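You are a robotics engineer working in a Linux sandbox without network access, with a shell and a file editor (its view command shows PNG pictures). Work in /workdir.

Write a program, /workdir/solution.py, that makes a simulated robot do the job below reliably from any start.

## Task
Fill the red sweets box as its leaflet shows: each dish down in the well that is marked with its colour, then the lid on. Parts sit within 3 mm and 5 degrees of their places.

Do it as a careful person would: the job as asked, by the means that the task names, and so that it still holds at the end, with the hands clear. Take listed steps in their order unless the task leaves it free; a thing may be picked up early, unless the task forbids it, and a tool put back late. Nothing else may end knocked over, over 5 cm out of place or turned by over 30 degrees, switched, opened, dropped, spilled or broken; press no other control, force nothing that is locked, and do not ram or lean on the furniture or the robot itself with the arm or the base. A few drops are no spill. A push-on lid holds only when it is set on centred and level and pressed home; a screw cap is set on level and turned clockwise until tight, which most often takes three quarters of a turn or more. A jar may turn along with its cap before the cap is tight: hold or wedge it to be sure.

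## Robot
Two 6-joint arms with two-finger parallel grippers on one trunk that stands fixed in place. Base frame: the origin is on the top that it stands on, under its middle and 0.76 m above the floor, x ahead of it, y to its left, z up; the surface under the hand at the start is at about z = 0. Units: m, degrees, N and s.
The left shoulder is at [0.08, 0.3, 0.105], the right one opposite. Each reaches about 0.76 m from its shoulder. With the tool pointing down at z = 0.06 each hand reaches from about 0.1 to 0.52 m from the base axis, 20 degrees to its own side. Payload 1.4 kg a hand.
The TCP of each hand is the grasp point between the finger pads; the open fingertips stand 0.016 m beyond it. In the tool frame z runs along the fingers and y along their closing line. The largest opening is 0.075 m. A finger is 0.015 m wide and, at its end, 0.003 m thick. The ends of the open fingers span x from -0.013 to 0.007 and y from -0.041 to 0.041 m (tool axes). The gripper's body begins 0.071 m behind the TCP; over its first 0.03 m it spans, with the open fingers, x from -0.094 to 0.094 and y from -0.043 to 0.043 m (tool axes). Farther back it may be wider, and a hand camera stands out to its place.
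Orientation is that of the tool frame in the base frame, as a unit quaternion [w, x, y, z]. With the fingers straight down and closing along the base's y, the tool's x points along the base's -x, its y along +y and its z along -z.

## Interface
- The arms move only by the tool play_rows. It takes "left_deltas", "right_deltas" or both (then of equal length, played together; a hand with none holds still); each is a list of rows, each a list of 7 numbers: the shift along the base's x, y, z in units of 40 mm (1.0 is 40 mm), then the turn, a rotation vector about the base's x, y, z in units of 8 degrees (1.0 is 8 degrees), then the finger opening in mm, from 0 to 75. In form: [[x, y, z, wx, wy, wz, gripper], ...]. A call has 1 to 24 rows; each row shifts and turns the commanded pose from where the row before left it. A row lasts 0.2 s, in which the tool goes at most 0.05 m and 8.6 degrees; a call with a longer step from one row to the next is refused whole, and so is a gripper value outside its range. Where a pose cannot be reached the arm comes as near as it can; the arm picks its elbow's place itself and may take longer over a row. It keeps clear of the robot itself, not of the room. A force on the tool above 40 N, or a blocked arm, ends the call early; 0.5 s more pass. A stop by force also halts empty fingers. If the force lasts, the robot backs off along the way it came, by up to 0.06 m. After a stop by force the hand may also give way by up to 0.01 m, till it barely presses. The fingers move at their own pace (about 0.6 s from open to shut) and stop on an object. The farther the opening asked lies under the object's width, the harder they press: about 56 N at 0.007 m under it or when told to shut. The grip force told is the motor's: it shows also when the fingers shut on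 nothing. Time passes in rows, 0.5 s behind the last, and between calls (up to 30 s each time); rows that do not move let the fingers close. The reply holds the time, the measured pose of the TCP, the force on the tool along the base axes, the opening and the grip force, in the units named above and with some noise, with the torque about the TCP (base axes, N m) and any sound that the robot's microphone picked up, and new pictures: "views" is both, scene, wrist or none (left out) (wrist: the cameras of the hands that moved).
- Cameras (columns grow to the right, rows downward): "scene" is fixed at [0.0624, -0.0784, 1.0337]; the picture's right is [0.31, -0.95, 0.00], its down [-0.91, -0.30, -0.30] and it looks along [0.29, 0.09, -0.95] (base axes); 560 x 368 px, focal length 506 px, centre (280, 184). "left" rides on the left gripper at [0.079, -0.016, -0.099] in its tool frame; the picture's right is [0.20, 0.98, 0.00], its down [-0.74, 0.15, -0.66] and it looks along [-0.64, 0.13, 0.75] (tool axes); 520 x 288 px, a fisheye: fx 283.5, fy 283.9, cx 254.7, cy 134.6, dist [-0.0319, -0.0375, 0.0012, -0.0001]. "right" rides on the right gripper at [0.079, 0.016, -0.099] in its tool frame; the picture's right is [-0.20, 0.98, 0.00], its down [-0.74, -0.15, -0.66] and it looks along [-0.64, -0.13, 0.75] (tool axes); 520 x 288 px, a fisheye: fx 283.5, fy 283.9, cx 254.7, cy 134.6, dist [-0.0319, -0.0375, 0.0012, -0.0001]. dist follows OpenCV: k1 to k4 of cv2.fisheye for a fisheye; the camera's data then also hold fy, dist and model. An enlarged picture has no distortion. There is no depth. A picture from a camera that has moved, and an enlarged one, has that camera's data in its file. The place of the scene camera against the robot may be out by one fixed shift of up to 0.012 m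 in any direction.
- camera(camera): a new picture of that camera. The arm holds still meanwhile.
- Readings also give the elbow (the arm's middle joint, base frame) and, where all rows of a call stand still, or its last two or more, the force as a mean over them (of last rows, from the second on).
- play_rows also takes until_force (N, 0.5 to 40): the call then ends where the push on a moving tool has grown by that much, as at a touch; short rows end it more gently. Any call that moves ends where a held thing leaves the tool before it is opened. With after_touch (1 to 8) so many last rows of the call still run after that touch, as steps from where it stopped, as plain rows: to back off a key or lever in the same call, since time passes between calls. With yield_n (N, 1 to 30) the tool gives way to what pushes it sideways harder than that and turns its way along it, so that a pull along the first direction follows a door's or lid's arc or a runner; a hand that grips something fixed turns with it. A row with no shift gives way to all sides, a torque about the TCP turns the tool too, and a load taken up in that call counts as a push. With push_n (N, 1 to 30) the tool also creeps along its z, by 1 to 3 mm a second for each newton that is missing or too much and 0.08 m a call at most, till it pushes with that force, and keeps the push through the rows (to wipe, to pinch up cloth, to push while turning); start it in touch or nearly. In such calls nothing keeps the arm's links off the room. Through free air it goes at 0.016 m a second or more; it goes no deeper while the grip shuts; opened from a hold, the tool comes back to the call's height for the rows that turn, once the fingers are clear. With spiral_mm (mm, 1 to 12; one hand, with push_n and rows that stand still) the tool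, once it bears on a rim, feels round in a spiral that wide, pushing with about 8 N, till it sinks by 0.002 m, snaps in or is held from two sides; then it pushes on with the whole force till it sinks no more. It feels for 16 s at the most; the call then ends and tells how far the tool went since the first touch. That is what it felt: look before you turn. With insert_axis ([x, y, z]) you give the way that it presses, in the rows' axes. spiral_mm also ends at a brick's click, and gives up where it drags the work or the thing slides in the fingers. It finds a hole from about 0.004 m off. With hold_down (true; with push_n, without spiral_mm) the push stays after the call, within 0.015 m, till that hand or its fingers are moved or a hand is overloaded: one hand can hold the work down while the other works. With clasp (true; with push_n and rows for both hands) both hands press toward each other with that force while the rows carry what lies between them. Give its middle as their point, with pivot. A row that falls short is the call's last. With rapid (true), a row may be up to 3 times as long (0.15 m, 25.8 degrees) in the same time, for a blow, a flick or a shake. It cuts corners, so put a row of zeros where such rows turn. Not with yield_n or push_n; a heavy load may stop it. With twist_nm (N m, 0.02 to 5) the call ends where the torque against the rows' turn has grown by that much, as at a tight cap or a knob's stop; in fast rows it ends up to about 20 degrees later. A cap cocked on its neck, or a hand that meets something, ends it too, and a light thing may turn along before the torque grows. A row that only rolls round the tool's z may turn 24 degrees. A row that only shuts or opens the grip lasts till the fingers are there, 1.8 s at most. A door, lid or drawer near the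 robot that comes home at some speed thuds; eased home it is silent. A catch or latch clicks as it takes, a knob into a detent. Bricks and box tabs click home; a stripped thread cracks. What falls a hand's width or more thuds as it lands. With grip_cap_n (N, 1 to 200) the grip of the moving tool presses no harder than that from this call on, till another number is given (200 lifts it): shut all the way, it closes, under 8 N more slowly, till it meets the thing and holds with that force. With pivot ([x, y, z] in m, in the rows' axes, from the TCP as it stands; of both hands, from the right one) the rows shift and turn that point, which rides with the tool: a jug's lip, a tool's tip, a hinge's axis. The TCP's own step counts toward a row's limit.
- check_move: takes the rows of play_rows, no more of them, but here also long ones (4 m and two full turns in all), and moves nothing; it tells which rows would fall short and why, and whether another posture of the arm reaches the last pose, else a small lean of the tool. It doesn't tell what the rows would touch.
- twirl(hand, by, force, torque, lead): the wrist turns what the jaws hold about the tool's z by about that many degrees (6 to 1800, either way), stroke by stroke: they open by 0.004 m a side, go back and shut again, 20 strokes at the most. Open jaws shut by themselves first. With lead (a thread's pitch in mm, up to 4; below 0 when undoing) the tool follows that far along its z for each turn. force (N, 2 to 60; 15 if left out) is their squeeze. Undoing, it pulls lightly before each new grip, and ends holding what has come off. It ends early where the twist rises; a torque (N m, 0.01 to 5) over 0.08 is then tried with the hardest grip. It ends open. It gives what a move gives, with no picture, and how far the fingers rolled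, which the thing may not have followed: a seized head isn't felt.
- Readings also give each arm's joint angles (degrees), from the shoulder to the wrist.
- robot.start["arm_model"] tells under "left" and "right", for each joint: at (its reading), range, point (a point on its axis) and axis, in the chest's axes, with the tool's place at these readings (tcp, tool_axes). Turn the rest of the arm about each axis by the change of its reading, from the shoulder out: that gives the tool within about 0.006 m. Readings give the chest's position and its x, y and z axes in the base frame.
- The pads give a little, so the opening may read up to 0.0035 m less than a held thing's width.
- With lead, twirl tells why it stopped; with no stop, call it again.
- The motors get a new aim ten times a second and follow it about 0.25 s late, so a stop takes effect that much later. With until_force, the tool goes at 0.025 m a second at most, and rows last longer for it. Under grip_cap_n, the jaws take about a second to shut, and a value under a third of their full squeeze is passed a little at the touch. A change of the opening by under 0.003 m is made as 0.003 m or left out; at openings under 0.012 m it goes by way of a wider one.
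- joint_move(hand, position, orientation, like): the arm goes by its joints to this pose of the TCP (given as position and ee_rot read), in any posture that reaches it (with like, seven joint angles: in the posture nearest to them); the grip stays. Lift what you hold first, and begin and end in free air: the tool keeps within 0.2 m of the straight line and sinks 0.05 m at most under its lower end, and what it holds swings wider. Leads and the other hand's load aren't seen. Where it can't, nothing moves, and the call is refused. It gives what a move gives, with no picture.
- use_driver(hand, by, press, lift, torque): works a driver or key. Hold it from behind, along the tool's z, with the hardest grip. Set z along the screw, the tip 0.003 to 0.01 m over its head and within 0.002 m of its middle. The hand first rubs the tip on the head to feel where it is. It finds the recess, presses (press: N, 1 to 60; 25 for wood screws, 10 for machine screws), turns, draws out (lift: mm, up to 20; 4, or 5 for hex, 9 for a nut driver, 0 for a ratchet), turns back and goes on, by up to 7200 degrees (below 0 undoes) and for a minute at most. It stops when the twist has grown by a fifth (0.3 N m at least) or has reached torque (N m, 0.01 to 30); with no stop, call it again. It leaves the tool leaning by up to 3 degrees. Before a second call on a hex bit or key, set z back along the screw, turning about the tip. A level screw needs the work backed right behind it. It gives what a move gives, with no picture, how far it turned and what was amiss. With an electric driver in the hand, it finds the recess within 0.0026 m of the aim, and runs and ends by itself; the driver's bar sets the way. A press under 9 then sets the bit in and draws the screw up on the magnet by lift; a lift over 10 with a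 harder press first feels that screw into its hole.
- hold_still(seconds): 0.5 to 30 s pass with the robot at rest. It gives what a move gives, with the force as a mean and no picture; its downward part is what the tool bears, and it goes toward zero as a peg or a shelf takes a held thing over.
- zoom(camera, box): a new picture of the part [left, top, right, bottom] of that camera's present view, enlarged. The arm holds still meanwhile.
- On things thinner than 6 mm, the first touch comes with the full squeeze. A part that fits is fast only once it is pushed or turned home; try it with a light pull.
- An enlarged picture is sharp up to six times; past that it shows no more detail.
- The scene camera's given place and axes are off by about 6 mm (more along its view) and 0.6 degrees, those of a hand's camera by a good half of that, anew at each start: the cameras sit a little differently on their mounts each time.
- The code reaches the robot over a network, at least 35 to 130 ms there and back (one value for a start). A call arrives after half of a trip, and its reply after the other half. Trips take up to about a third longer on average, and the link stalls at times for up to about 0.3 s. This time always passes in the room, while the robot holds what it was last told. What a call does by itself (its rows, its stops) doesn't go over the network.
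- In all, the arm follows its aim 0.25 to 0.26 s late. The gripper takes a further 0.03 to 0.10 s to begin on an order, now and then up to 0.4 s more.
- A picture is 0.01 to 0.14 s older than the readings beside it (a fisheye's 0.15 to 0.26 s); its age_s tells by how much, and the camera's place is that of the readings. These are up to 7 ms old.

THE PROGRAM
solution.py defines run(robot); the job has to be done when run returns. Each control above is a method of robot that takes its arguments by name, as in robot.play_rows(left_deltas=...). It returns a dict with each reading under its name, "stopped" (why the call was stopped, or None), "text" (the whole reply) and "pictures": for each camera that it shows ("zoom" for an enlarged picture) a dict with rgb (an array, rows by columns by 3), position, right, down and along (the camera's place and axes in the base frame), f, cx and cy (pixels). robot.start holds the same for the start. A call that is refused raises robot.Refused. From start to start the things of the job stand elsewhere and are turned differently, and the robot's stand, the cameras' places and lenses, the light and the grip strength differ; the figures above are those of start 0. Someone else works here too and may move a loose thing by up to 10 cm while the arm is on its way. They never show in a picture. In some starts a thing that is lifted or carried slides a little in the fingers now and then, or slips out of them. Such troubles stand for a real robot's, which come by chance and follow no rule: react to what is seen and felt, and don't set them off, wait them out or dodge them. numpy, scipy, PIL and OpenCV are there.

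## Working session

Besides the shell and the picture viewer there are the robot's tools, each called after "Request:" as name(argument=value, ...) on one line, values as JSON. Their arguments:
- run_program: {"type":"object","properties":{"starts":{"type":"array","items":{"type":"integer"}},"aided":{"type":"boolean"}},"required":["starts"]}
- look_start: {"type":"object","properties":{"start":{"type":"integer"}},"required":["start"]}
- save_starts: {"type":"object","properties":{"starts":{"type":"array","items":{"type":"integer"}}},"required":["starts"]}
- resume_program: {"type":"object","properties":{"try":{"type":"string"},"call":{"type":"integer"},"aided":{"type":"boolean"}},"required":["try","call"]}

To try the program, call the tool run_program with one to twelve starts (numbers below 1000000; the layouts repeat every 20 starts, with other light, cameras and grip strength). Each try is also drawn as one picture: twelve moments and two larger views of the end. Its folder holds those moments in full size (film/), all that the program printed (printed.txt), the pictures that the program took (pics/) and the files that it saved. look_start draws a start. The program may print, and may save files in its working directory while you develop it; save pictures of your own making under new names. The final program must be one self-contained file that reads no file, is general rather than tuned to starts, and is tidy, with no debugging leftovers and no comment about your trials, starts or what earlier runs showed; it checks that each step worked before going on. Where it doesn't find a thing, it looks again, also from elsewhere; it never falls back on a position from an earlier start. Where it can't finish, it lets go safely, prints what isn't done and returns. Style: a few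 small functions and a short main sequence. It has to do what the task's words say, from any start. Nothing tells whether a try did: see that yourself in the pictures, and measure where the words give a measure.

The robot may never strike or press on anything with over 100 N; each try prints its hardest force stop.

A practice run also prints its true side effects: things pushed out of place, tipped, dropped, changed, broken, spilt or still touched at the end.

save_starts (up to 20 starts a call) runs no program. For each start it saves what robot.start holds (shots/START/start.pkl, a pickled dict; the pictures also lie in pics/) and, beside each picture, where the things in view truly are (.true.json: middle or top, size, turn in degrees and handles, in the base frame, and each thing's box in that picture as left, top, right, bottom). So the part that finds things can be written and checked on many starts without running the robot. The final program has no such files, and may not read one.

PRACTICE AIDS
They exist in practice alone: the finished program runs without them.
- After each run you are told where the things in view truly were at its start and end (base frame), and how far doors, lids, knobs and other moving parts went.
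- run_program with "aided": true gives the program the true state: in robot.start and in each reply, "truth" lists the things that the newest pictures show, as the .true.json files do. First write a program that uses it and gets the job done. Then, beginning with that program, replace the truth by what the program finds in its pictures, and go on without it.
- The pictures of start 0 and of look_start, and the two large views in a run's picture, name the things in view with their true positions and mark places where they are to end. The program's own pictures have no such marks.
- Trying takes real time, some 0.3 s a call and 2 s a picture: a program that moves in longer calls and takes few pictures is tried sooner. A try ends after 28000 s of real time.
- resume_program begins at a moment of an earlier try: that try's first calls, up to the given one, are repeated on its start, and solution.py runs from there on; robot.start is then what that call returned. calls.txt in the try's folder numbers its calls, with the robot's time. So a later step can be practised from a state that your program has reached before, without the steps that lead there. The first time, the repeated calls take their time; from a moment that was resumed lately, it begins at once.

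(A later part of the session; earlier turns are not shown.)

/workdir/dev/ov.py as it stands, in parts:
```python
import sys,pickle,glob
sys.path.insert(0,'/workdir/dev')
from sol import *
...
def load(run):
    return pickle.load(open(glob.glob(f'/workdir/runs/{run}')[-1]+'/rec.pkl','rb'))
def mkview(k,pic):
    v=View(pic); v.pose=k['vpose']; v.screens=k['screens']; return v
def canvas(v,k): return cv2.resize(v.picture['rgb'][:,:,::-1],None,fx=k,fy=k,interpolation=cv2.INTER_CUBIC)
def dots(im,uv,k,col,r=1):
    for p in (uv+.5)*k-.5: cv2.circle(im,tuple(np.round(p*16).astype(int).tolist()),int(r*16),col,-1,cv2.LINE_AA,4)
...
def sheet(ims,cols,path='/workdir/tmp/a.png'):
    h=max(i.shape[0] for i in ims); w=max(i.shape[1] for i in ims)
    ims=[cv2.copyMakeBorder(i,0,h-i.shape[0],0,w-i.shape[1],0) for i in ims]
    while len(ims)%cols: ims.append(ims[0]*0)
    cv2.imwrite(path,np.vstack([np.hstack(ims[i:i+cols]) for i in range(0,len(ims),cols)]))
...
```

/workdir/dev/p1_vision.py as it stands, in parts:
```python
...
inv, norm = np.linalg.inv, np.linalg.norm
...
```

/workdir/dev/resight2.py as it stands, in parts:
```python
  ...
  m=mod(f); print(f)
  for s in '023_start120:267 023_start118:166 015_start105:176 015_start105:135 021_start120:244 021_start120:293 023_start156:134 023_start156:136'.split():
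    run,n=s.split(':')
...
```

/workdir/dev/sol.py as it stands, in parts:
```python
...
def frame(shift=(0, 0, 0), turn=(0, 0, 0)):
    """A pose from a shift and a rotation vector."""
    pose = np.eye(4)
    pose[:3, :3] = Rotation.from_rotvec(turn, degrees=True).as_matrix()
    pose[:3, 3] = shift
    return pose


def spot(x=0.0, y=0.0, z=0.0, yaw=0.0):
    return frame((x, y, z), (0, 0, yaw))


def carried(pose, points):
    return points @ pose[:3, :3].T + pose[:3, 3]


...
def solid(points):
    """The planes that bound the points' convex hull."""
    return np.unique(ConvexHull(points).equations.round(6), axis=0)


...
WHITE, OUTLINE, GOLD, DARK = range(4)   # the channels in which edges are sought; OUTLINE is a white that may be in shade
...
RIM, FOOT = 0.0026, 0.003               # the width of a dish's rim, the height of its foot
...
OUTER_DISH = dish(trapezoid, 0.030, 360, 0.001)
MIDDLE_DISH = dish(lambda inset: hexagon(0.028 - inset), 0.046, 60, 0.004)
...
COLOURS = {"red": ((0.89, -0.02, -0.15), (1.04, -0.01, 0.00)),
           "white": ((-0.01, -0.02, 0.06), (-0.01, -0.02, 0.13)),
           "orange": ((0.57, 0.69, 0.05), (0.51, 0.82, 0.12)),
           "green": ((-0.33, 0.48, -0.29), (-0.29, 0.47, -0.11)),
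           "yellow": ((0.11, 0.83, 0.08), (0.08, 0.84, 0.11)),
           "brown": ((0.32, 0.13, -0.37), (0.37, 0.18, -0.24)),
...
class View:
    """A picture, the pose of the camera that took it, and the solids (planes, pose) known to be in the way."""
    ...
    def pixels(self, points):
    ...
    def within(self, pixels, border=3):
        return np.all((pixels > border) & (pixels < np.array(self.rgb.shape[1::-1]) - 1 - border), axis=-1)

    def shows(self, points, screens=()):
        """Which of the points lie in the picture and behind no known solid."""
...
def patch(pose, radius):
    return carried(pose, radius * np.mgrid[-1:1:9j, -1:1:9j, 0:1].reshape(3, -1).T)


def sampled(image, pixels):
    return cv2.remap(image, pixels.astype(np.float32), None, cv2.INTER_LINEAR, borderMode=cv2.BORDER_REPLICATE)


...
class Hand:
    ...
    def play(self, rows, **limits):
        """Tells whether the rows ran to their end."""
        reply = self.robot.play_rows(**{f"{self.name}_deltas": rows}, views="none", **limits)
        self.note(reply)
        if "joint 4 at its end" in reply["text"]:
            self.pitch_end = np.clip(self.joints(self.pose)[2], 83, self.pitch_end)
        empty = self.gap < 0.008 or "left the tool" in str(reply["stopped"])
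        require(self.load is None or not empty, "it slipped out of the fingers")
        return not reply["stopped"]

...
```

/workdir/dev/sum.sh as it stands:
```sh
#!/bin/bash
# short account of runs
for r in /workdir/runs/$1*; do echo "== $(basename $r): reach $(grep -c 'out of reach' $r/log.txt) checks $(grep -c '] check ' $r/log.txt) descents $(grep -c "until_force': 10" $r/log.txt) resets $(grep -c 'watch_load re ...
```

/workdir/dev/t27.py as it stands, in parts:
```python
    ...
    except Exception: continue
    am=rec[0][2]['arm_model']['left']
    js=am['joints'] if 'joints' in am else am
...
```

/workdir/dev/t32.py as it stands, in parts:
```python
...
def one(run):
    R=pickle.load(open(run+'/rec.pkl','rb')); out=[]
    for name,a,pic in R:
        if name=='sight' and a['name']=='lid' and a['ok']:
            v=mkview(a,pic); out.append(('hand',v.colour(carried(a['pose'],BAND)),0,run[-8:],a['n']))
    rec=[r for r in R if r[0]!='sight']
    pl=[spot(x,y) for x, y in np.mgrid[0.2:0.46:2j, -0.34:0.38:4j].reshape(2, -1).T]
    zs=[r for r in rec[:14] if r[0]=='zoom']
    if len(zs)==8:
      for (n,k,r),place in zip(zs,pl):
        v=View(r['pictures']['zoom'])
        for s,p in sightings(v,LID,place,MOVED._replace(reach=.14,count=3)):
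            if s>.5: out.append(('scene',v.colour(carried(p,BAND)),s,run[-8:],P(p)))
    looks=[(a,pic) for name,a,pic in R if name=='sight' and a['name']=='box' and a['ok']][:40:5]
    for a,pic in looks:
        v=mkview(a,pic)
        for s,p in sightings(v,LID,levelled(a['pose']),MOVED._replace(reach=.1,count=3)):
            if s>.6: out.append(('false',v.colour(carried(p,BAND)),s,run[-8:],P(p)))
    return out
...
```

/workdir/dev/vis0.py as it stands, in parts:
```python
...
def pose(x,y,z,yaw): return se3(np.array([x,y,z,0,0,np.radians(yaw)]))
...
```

```bash
cd /workdir; cp dev/sol.py dev/sol_v8.py; dev/sum.sh 025; grep -n -A45 "> bring pink" runs/025_start236/log.txt | cut -c1-220 | head -60
```

```text
== 025_start220: reach 0 checks 83 descents 8 resets 10 picks 9
== 025_start221: reach 0 checks 1 descents 8 resets 10 picks 9
== 025_start222: reach 0 checks 8 descents 8 resets 12 picks 11
[237 295s] ! SETBACK bring it is not where it was
[242 302s] < find_again ('(447.1,-246.8,-1.2 yaw 6.2 tilt -1.0,-0.3)', None)
[282 344s] ! SETBACK bring it slipped out of the fingers
[287 352s] < find_again ('(317.0,-317.2,-2.8 yaw -10.5 tilt -1.4,0.7)', None)
== 025_start223: reach 0 checks 5 descents 8 resets 10 picks 9
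== 025_start224: reach 0 checks 49 descents 8 resets 10 picks 9
== 025_start226: reach 0 checks 0 descents 8 resets 12 picks 8
== 025_start228: reach 0 checks 0 descents 8 resets 9 picks 8
== 025_start229: reach 0 checks 0 descents 8 resets 13 picks 10
[108 157s] ! SETBACK bring it slipped out of the fingers
[113 163s] < find_again ('(301.5,102.4,15.1 yaw -120.2 tilt 21.3,-14.9)', None)
== 025_start230: reach 2 checks 5 descents 8 resets 12 picks 12
[135 256s] ! SETBACK bring it is not where it was
[147 283s] < find_again ('(372.9,179.4,-6.9 yaw 6.1 tilt 4.5,6.2)', None)
[164 304s] ! SETBACK bring the hand does not reach that far
== 025_start236: reach 0 checks 0 descents 6 resets 8 picks 8
[229 286s] ! SETBACK bring it slipped out of the fingers
[244 319s] ! SETBACK find_again it is not where it was
== 025_start242: reach 0 checks 639 descents 8 resets 11 picks 10
[276 148s] ! SETBACK bring no hand reaches it
[453 188s] ! SETBACK bring no hand reaches it
[636 227s] ! SETBACK bring no hand reaches it
[824 316s] ! SETBACK bring it slipped out of the fingers
[829 321s] < find_again ('(227.3,159.9,0.6 yaw 36.9 tilt -0.1,-0.5)', None)
== 025_start244: reach 0 checks 48 descents 8 resets 10 picks 10
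[46 84s] ! SETBACK bring it is not where it was
[51 91s] < find_again ('(395.6,252.6,-1.1 yaw -5.9 tilt 0.8,-0.4)', None)
306:[217 272s] > bring pink
307-  [218 272s] < plan right direct=True grasp yaw 30 lean -10 goal (0.0,0.0,12.0 yaw 0.0 tilt 0.0,0.0)
308-  [219 276s] right 14 rows d [ 126.4 -146.2   21.7] [ -4.  -12.8  65.6] -> [ 440.9 -189.5  119.6] F [-1.0, 0.7, 0.3] gap 0.0702  
309-  [220 276s] sight pink True (471.9,-159.2,-1.3 yaw 13.8 tilt 0.1,-0.5) shares 0.54 0.98 0.51 0.56 0.98 0.47 0.41 0.97 0.62 0.59  
310-  [220 276s] is_it pink True rim 1.00 1.00 [0.36, -0.19, 0.02]
311-  [221 276s] > pick_up 
312-    [221 276s] > steer 
313-      [222 276s] sight pink True (471.6,-159.4,-1.5 yaw 13.6 tilt -0.2,-0.8) shares 0.97  
314-      [223 280s] right 2 rows d [ 26.2  26.4 -38.7] [-0.1 -0.2  4.9] -> [ 465.4 -164.3   80.3] F [-1.5, -0.5, 0.2] gap 0.0702 {'until_force': 15} 
315-      [224 280s] sight pink True (472.8,-158.6,-2.0 yaw 14.0 tilt -0.4,-0.6) shares 0.90 0.90 0.90 0.90 0.90 0.90 0.90 0.90 0.90 0.77 0.68  
316-      [225 281s] right 1 rows d [3.  2.2 0. ] [-0.1 -0.3  0.4] -> [ 469.6 -161.3   80. ] F [-2.8, -1.5, 0.0] gap 0.0702  
317-      [226 281s] sight pink True (472.9,-158.0,-0.5 yaw 14.0 tilt -0.3,-0.6) shares 0.92 0.94 0.95 0.94 0.92 0.92 0.92 0.94 0.60 0.65 0.66  
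318-    [227 283s] right 1 rows d [ -1.1  -0.3 -28.2] [-0.2  0.2 -0.1] -> [ 468.8 -160.9   51.2] F [-3.1, -0.5, -0.5] gap 0.0702 {'until_force': 12} 
319-    [228 284s] right 3 rows d [0. 0. 0.] [0. 0. 0.] -> [ 469.1 -161.1   51.5] F [-1.3, -0.6, 0.3] gap 0.0554  
320-    [229 286s] right 3 rows d [ 0.   0.  70.5] [-0. -0. -0.] -> [ 468.9 -161.7  121.1] F [1.8, 1.0, -0.9] gap 0.0  stopped in row 3 (right hand): the held thing left the tool; the commanded pose is now the measured o
321-    [229 286s] ! SETBACK pick_up it slipped out of the fingers
322-  [229 286s] ! SETBACK bring it slipped out of the fingers
323-[230 287s] right 1 rows d [-0.  0.  1.] [-0. -0. -0.] -> [ 468.5 -162.   121.7] F [2.4, 1.7, 0.3] gap 0.0  
324-[231 288s] right 3 rows d [0. 0. 0.] [0. 0. 0.] -> [ 468.6 -162.1  121.2] F [0.2, 0.4, 0.6] gap 0.0099  
325-[232 289s] right 2 rows d [ 0.  0. 50.] [ 0.6 -1.9  0. ] -> [ 473.  -160.4  173.7] F [-3.1, -0.7, -0.8] gap 0.0099  
326-[232 289s] > find_again 
327-  [233 293s] right 10 rows d [-77.1 -24.3 -28.5] [  1.1   3.4 -25.2] -> [ 390.3 -186.1  143.3] F [1.4, 0.3, 1.3] gap 0.075  
328-  [235 297s] right 11 rows d [ 65.9 -51.2   1.9] [-3.4 -1.5 59.5] -> [ 457.6 -236.5  146.2] F [-2.4, 0.8, -0.4] gap 0.075  
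329-  [237 302s] right 19 rows d [-46.4 130.3  -1. ] [   8.3    1.9 -119.1] -> [ 411.9 -107.4  144.1] F [1.1, 0.6, 1.3] gap 0.075  
330-  [239 309s] right 24 rows d [  18.1 -127.6    1.1] [-11.9  -2.8 159.2] -> [ 428.7 -234.9  144.9] F [-0.1, 0.8, -0.4] gap 0.075  
331-  [240 310s] right 2 rows d [40.7  0.   0. ] [-0.1 -0.  -0. ] -> [ 470.2 -235.5  145.6] F [-3.5, -0.3, -1.3] gap 0.075  
332-  [242 316s] right 24 rows d [-40.2 102.3  -0.4] [  11.4    3.1 -149.5] -> [ 430.  -132.7  145. ] F [-0.7, -0.2, -0.9] gap 0.075  
333-  [243 319s] right 8 rows d [-5.9 34.1  0. ] [  3.6   0.2 -49.9] -> [425.6 -99.2 144.6] F [0.9, -0.7, -0.1] gap 0.075  
334-  [244 319s] ! SETBACK find_again it is not where it was
335-  [245 325s] right 24 rows d [-250.1 -364.1    0.6] [ 3.1  5.5 10.3] -> [ 176.1 -463.5  145.5] F [0.7, 0.1, -0.2] gap 0.075  
336-  [246 326s] right 4 rows d [-55.5  13.3   0. ] [0.4 1.2 0.9] -> [ 116.9 -452.2  144.5] F [0.5, -0.6, 0.3] gap 0.075  
337-  [256 333s] left 18 rows d [ 240.  -111.6    5.6] [  0.1  -0.6 -70. ] -> [359.8 337.7 153.2] F [-1.3, -0.9, -0.2] gap 0.0653  
338-  [257 337s] right 18 rows d [243.1 112.2  10.7] [-0.8  0.1 70.5] -> [ 361.9 -333.9  155.7] F [0.7, 0.6, 0.5] gap 0.075  
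339-  [267 342s] right 18 rows d [-241.9 -116.1  -10.5] [  0.7   0.1 -70.2] -> [ 118.8 -454.5  145. ] F [1.2, -0.9, -0.1] gap 0.075  
340-  [268 347s] left 21 rows d [-217.3 -262.6   -9.8] [ -5.1  -7.2 -70. ] -> [142.   74.1 143.9] F [-0.3, 0.3, 0.3] gap 0.075  
341-  [270 350s] left 9 rows d [108.  -11.6  -0.5] [-0.3 -0.1 19. ] -> [247.9  63.9 141.4] F [-0.3, 0.7, -0.8] gap 0.075  
342-  [272 353s] left 11 rows d [120.  -13.5   2. ] [-0.   0.  12.5] -> [370.   49.4 144. ] F [-0.8, 1.6, -0.1] gap 0.075  
343-  [274 357s] left 15 rows d [-180.8   97.9   -0.6] [  0.3   0.1 -10.7] -> [188.5 148.1 144.5] F [0.8, 0.5, 0.7] gap 0.075  
344-  [276 359s] left 7 rows d [47.4 56.6 -1.1] [-0.1 -0.1 21.2] -> [235.9 205.8 143.3] F [0.0, 0.5, -0.1] gap 0.075  
345-  [278 362s] left 9 rows d [118.6  -9.3   0.1] [-0.4 -0.2  9.2] -> [354.1 198.2 144.1] F [-1.4, -0.1, -0.3] gap 0.075  
346-  [280 365s] left 15 rows d [-106.1  170.1   -0.7] [ 0.1  0.3 39.1] -> [249.2 370.2 142.5] F [-0.1, 0.5, 0.5] gap 0.075  
347-  [282 366s] left 2 rows d [  8.1 -37.3   0.9] [ -0.    0.1 -10.6] -> [256.  330.1 144.5] F [-0.2, -0.2, -1.1] gap 0.075  
348-  [284 369s] left 8 rows d [94.5  1.3 -1.1] [ 0.   0.1 -3.2] -> [350.8 331.1 144.5] F [-1.3, -0.4, -1.3] gap 0.075  
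349-  [286 373s] left 18 rows d [-230.8  118.9   -1.1] [-5.8  7.8 63.4] -> [121.6 453.8 141. ] F [-0.4, 0.8, 0.8] gap 0.075  
350-  [287 379s] right 24 rows d [ 43.6 325.9   0.2] [  0.   -6.5 104.7] -> [ 163.2 -127.1  145. ] F [-0.1, 0.7, 0.4] gap 0.075  
351-  [288 380s] right 6 rows d [-19.9  53.5   0. ] [ 1.2 -2.7 34.8] -> [142.8 -75.3 144.3] F [-0.2, 0.0, 0.8] gap 0.075  
```

View /workdir/runs/025_start236/film.png

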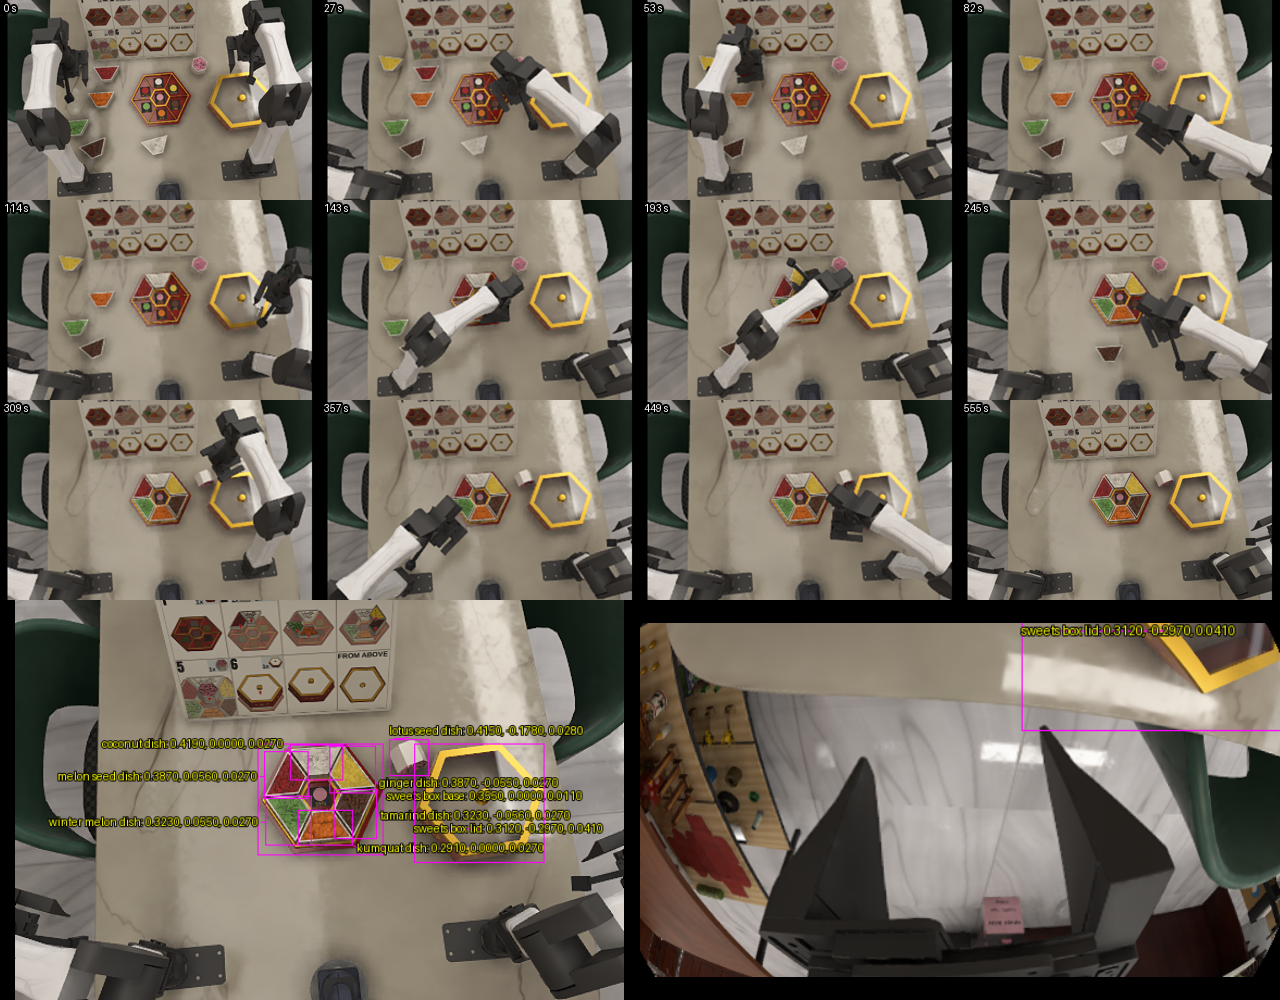

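```bash
cd /workdir; grep -n -E "SETBACK|find_again" runs/023_start118/log.txt | cut -c1-200 | head; grep -n -A14 "SETBACK bring it slipped" runs/023_start118/log.txt | cut -c1-130 | head -18; python3 - <<'E'
import sys; sys.path.insert(0,'/workdir/dev')
from ov import *
ims=[]
R=load('025_start236')
print({k:[ (j['range']) for j in v['joints']] if 'joints' in v else v for k,v in R[0][2]['arm_model'].items() if k=='left'})
for name,a,pic in R:
    if name=='sight' and a['name']=='look' and 229<a['n']<=244:
        im=canvas(mkview(a,pic),1); cv2.putText(im,str(a['n']),(5,20),0,.7,(0,255,255),2); ims.append(im)
R=load('023_start118')
n0=[i for i,(name,a,r) in enumerate(R) if name=='play_rows' and 'left the tool' in str(r['stopped'])][-1]
for name,a,pic in [x for x in R[n0:] if x[0]=='sight' and x[1]['name']=='look'][:4]:
        im=canvas(mkview(a,pic),1); cv2.putText(im,str(a['n']),(5,20),0,.7,(0,255,255),2); ims.append(im)
sheet(ims,3)
E
```

```text
222:    [156 197s] ! SETBACK pick_up the fingers do not get round it
223:  [156 197s] ! SETBACK bring the fingers do not get round it
244:    [170 216s] ! SETBACK lower_into_box the hand does not get above the box
245:  [170 216s] ! SETBACK bring the hand does not get above the box
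268:    [186 238s] ! SETBACK pick_up it slipped out of the fingers
269:  [186 238s] ! SETBACK bring it slipped out of the fingers
273:[189 241s] > find_again 
275:[191 246s] < find_again ('(420.6,355.9,-2.2 yaw 4.6 tilt 1.4,-0.5)', {'name': 'ginger dish', 'centre': [0.421, 0.353, 0.015], 'size': [0.101, 0.056, 0.03], 'yaw': -85.0, 'tilt': 0, 'foot_top_z': [
279:  [192 246s] ! SETBACK check_seat it is not seen in its seat
299:    [205 263s] ! SETBACK lower_into_box it slipped out of the fingers
269:  [186 238s] ! SETBACK bring it slipped out of the fingers
270-[187 239s] left 1 rows d [0.  0.  1.8] [ 0.  0. -0.] -> [422.9 352.  104.8] F [-1.5, -0.3, -0.6] gap 0.0  
271-[188 240s] left 3 rows d [0. 0. 0.] [0. 0. 0.] -> [423.1 352.  104.7] F [-0.2, 0.6, -0.2] gap 0.0101  
272-[189 241s] left 2 rows d [ 0.  0. 50.] [-0. -0.  0.] -> [423.  351.6 154. ] F [-0.6, -0.3, -1.4] gap 0.0101  
273-[189 241s] > find_again 
274-  [190 246s] left 17 rows d [-78.8 -10.4 -12. ] [-25.8 -29.9  95.6] -> [344.  341.8 143.1] F [1.2, -0.5, 1.0] gap 0.075  
275-[191 246s] < find_again ('(420.6,355.9,-2.2 yaw 4.6 tilt 1.4,-0.5)', {'name': 'ginger dish', 'centre': [0.421, 0.353, 0.015], 
276-[191 246s] > check_seat 
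277-  [192 246s] sight yellow True (420.7,355.8,-2.3 yaw 4.6 tilt 1.3,-0.6) shares 0.99  ([0.421, 0.353, 0.015], 5.0, 0)
278-  [192 246s] sight box True (356.4,4.2,-2.2 yaw -0.9 tilt 0.7,0.6) shares 0.86  ([0.355, 0.0, 0.011], 0.0, 0)
279-  [192 246s] ! SETBACK check_seat it is not seen in its seat
280-[192 246s] > bring yellow
281-  [193 246s] < plan left direct=True grasp yaw -90 lean 40 goal (32.2,-55.7,12.0 yaw -60.0 tilt 0.0,0.0)
282-  [194 252s] left 22 rows d [ 78.8 -23.7 -48.3] [ 35.1  38.4 -88.7] -> [421.6 318.1  95.1] F [-0.1, -0.4, 1.3] gap 0.07  
283-  [195 252s] sight yellow True (425.8,353.5,2.1 yaw 3.9 tilt 3.7,-3.1) shares 0.95  ([0.421, 0.353, 0.015], 5.0, 0)
--
300:  [205 263s] ! SETBACK bring it slipped out of the fingers
301-[206 264s] left 1 rows d [0. 0. 0.] [-0.  0. -0.] -> [401.7 118.4 108.6] F [-0.2, 0.0, 0.3] gap 0.0  
{'left': {'at': [0.22, 24.82, 0.0, 73.07, 81.88, 89.84, 0.37], 'range': [[-148.0, 173.0], [-88.0, 118.0], [0.0, 0.0], [2.0, 175.0], [-88.0, 88.0], [2.0, 178.0], [-118.0, 118.0]], 'point': [[0.06, 0.3, -0.0409], [0.08, 0.2999, 0.0], [0.08, 0.2999, 0.0], [0.1908, 0.2995, 0.2396], [0.4417, 0.2985, 0.2655], [0.4815, 0.2984, 0.1916], [0.4422, 0.2984, 0.1562]], 'axis': [[0.0, 0.0, -1.0], [0.0038, 1.0, 0.0], [0.0, 0.0, 0.0], [0.0038, 1.0, 0.0], [0.0038, 1.0, 0.0], [1.0, -0.0038, 0.004], [-0.004, 0.0029, 1.0]], 'slides': [False, False, False, False, False, False, False], 'tcp': [0.3987, 0.298, 0.025], 'tool_axes': [[-1.0, -0.0026, -0.004], [-0.0026, 1.0, -0.0029], [0.004, -0.0029, -1.0]]}}
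```

View /workdir/tmp/a.png

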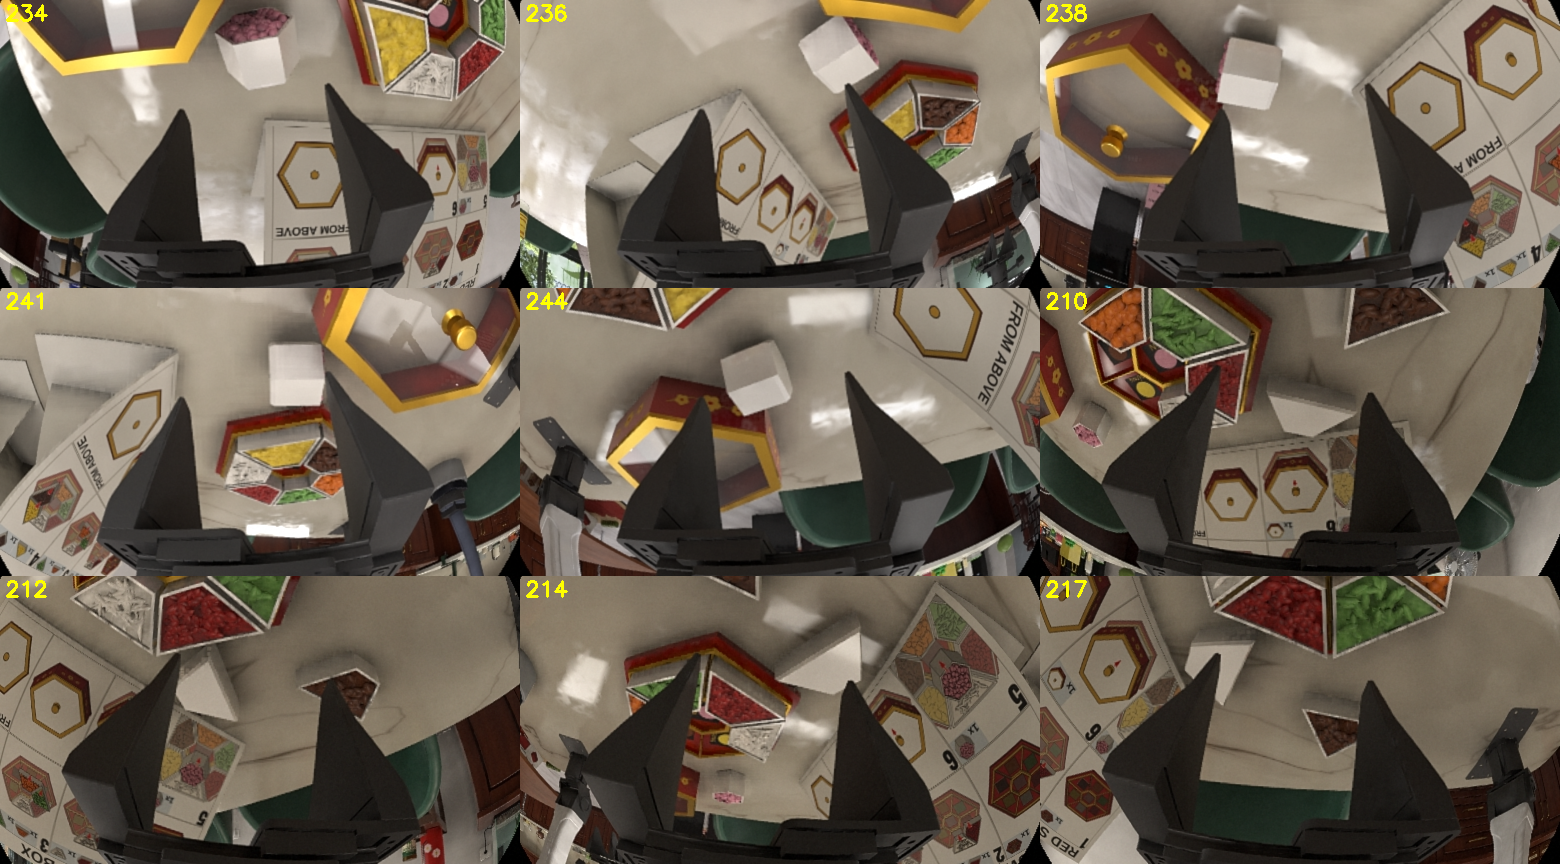

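```bash
cd /workdir; cat > dev/t33.py <<'E'
import sys; sys.path.insert(0,'/workdir/dev')
from ov import *
import time
def wires(shape):
    low, high = (np.c_[shape.outline, np.full(len(shape.outline), z)] for z in (FOOT, shape.height))
    sides = [*zip(low, low[1:]), *zip(high, high[1:]), *zip(low[1:], high[1:])]
    return np.array([[a + (b - a) * (run + step) for a, b in sides for run in np.linspace(0.15, 0.85, 4)] for step in (0, 0.05)])
def lies(shape):
    out=[spot(z=shape.height+0.002) @ frame(turn=(180,0,0))]
    for x,y,d in solid(shape.outline)[:1 if shape.symmetry==60 else None]:
        out.append(spot(z=-d) @ frame(turn=(0,90,0)) @ spot(z=-shape.height/2,yaw=-np.degrees(np.arctan2(y,x))))
    return out
def field(view,blur):
    white=view.channels[...,WHITE]
    slope=(cv2.Sobel(white,-1,1,0)+1j*cv2.Sobel(white,-1,0,1))/8
    lines=slope**2/(np.abs(slope)**2+K)
    return cv2.GaussianBlur(np.dstack([lines.real,lines.imag]).astype(np.float32),(0,0),blur)
def best(view,lines,shape,pose,shifts):
    w=carried(pose,wires(shape))
    bare=View.__new__(View); bare.__dict__=dict(view.__dict__,screens=[]); bare.within=lambda p:np.ones(len(p),bool)
    w=w[:,bare.shows(w[0],[(shape.screens[0],pose)])]
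    at,on=view.pixels(w[:,None]+shifts[:,None])
    way=((on-at)@(1,1j))**2; way/=-np.abs(way)
    s=sampled(lines,at)
    score=((s[...,0]*way.real+s[...,1]*way.imag)*view.within(at)).mean(axis=1)
    return score.max(),frame(shifts[score.argmax()])@pose
def grid(r,n): return r*np.mgrid[-1:1:n*1j,-1:1:n*1j,0:1].reshape(3,-1).T
def search(view,shape,place):
    c,f=field(view,2),field(view,0.8); res=[]
    for i,lie in enumerate(lies(shape)):
        r=sorted([best(view,c,shape,place@spot(yaw=y)@lie,grid(.1,51)) for y in range(0,360,10)],key=lambda a:-a[0])
        for s,p in r[:3]:
            here=frame(p[:3,3])
            g=max((best(view,f,shape,here@spot(z=z,yaw=y)@inv(here)@p,grid(.006,13)) for y in range(-8,9,2) for z in (-.006,0,.006)),key=lambda a:a[0])
            res.append((g[0],s,i,g[1]))
    return sorted(res,key=lambda a:-a[0])
def draw(im,v,shape,p,k,col):
    w=carried(p,wires(shape))[0]; w=w[v.shows(w,[(shape.screens[0],p)])]
    if len(w): dots(im,v.pixels(w),k,col,1.2)
K=4
if __name__=='__main__':
    ims=[]
    for run,ns,shape,place in (('025_start236',(234,236,238,241,244),MIDDLE_DISH,spot(.47,-.16)),('023_start118',(210,212,214,217),OUTER_DISH,spot(.40,.118))):
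        for name,a,pic in load(run):
            if name=='sight' and a['name']=='look' and a['n'] in ns:
                v=mkview(a,pic); t=time.time(); r=search(v,shape,place); im=canvas(v,1)
                print(a['n'],'%.1fs'%(time.time()-t),[('%.2f %.2f'%(x[0],x[1]),x[2],(x[3][:3,3]*1e3).round().tolist()) for x in r[:4]])
                draw(im,v,shape,r[0][3],1,(255,0,0)); ims.append(im)
    sheet(ims,3)
E
python3 dev/t33.py
```

```text
234 1.9s [('0.70 0.42', 1, [437.0, -166.0, 28.0]), ('0.69 0.44', 1, [390.0, -183.0, 28.0]), ('0.42 0.32', 0, [379.0, -61.0, 48.0]), ('0.42 0.32', 0, [379.0, -61.0, 48.0])]
236 1.9s [('0.64 0.45', 1, [392.0, -193.0, 34.0]), ('0.63 0.41', 1, [439.0, -176.0, 34.0]), ('0.46 0.36', 1, [551.0, -62.0, 34.0]), ('0.33 0.29', 0, [557.0, -98.0, 48.0])]
238 2.1s [('0.68 0.45', 1, [391.0, -181.0, 28.0]), ('0.67 0.43', 1, [439.0, -166.0, 28.0]), ('0.43 0.39', 1, [560.0, -84.0, 34.0]), ('0.40 0.27', 0, [406.0, -160.0, 48.0])]
241 2.3s [('0.71 0.38', 1, [436.0, -163.0, 22.0]), ('0.71 0.38', 1, [390.0, -182.0, 22.0]), ('0.70 0.40', 1, [394.0, -192.0, 34.0]), ('0.47 0.32', 0, [404.0, -166.0, 42.0])]
244 1.9s [('0.74 0.53', 1, [439.0, -158.0, 34.0]), ('0.74 0.54', 1, [392.0, -181.0, 28.0]), ('0.73 0.35', 1, [393.0, -181.0, 28.0]), ('0.34 0.24', 0, [492.0, -228.0, 42.0])]
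210 3.5s [('0.66 0.45', 0, [472.0, 126.0, 32.0]), ('0.66 0.43', 0, [331.0, 55.0, 38.0]), ('0.65 0.42', 0, [399.0, 50.0, 32.0]), ('0.59 0.49', 2, [399.0, 88.0, 30.0])]
212 3.4s [('0.58 0.42', 0, [397.0, 56.0, 32.0]), ('0.58 0.34', 0, [397.0, 57.0, 32.0]), ('0.54 0.35', 0, [477.0, 127.0, 26.0]), ('0.53 0.40', 3, [453.0, 92.0, 30.0])]
214 3.2s [('0.77 0.62', 0, [388.0, 46.0, 38.0]), ('0.76 0.54', 0, [388.0, 42.0, 32.0]), ('0.59 0.45', 0, [390.0, 38.0, 32.0]), ('0.57 0.48', 3, [359.0, 99.0, 30.0])]
217 3.5s [('0.62 0.48', 0, [387.0, 62.0, 32.0]), ('0.60 0.45', 0, [323.0, 64.0, 32.0]), ('0.59 0.39', 3, [388.0, 72.0, 24.0]), ('0.59 0.39', 2, [354.0, 74.0, 24.0])]
```

View /workdir/tmp/a.png

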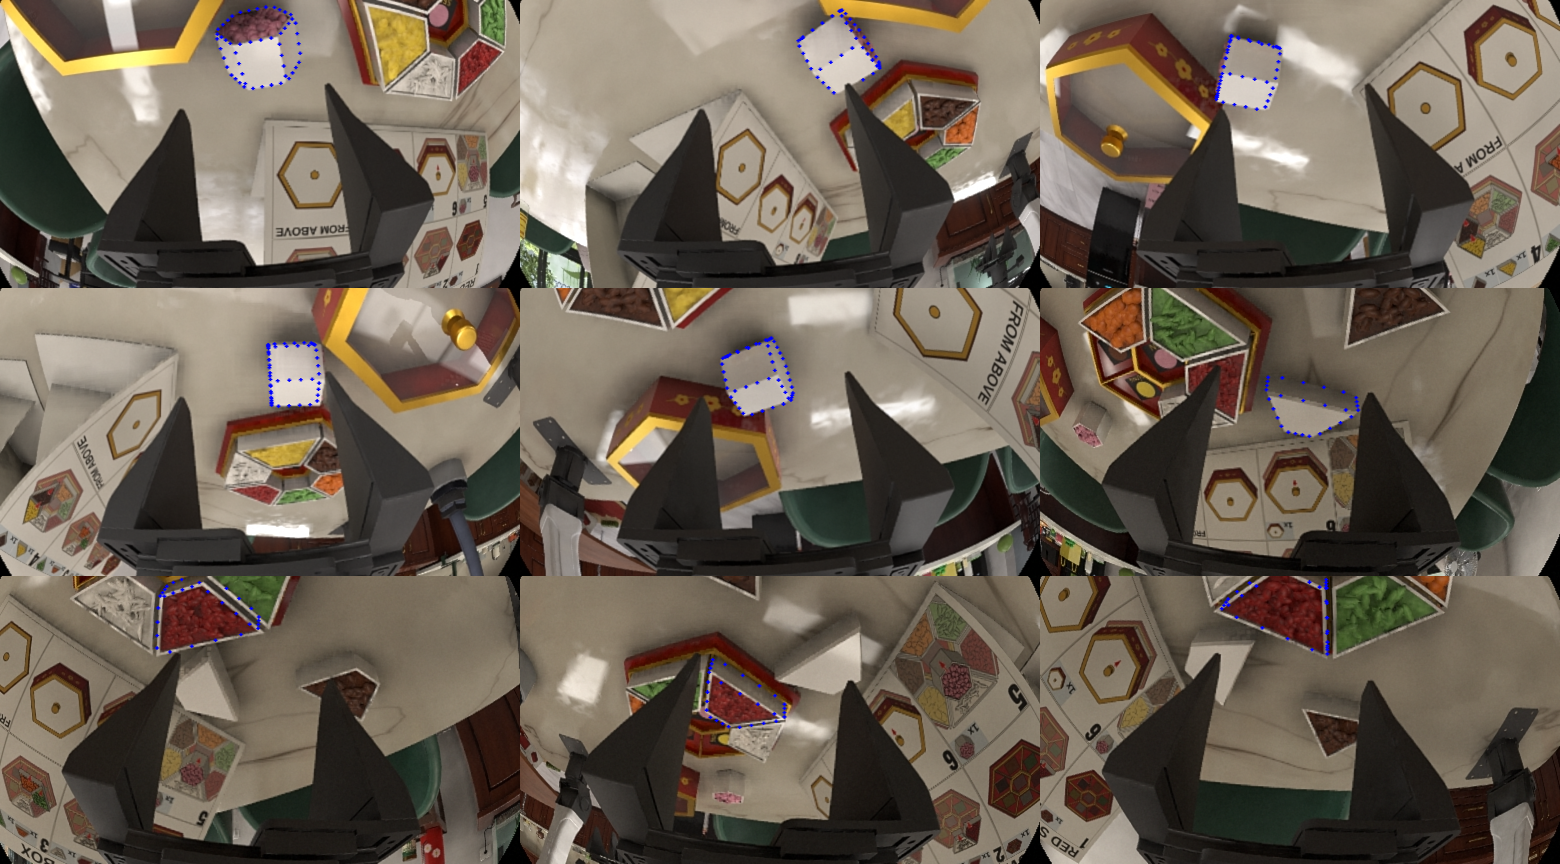

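```bash
cd /workdir; cat > dev/t34.py <<'E'
import sys; sys.path.insert(0,'/workdir/dev')
from t33 import *
import collections
def rough(v,pose):
    p=patch(pose,0.012); c=sampled(v.rgb,v.pixels(p)[None])[0]+10
    return np.log(c).mean(axis=1).std(), np.log(c[:,1:]).mean(axis=1).std()
d=collections.defaultdict(list)
for run in sorted(glob.glob('/workdir/runs/02[45]_*')):
    seen=set()
    for name,a,pic in pickle.load(open(run+'/rec.pkl','rb')):
        if name=='sight' and a['name'] in COLOURS and a['ok'] and a['name'] not in seen:
            seen.add(a['name']); v=mkview(a,pic); h=a['shape'][1]
            d[a['name']].append(rough(v,a['pose']@spot(z=h-.002)))
            d['table'].append(rough(v,a['pose']@spot(-.0,.0)@spot(.05,0)))
np.set_printoptions(precision=3)
for k,x in d.items(): print(k,np.percentile(np.array(x)[:,0],[0,10,50,90]))
for run,ns,shape,place in (('025_start236',(234,236,238,241,244),MIDDLE_DISH,spot(.47,-.16)),('023_start118',(210,214),OUTER_DISH,spot(.53,.15))):
    for name,a,pic in load(run):
        if name=='sight' and a['name']=='look' and a['n'] in ns:
            v=mkview(a,pic); s,_,_,p=search(v,shape,place)[0]
            cam=carried(inv(p),v.pose[:3,3]); z=shape.height if cam[2]>shape.height/2 else FOOT
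            print(a['n'],'%.2f'%s,'angle %.0f'%np.degrees(np.arcsin(abs(cam[2]-z)/norm(cam))),np.array(rough(v,p@spot(z=z))))
E
python3 dev/t34.py
```

```text
red [0.149 0.169 0.23  0.261]
table [0.034 0.05  0.092 0.294]
white [0.13  0.152 0.17  0.207]
orange [0.128 0.142 0.168 0.214]
green [0.167 0.192 0.238 0.303]
yellow [0.065 0.071 0.08  0.106]
brown [0.168 0.174 0.228 0.269]
pink [0.182 0.21  0.243 0.278]
234 0.70 angle 24 [0.222 0.227]
236 0.64 angle 6 [0.151 0.159]
238 0.68 angle 0 [0.068 0.074]
241 0.71 angle 0 [0.071 0.073]
244 0.74 angle 10 [0.034 0.035]
210 0.66 angle 40 [0.011 0.012]
214 0.60 angle 47 [0.012 0.013]
```

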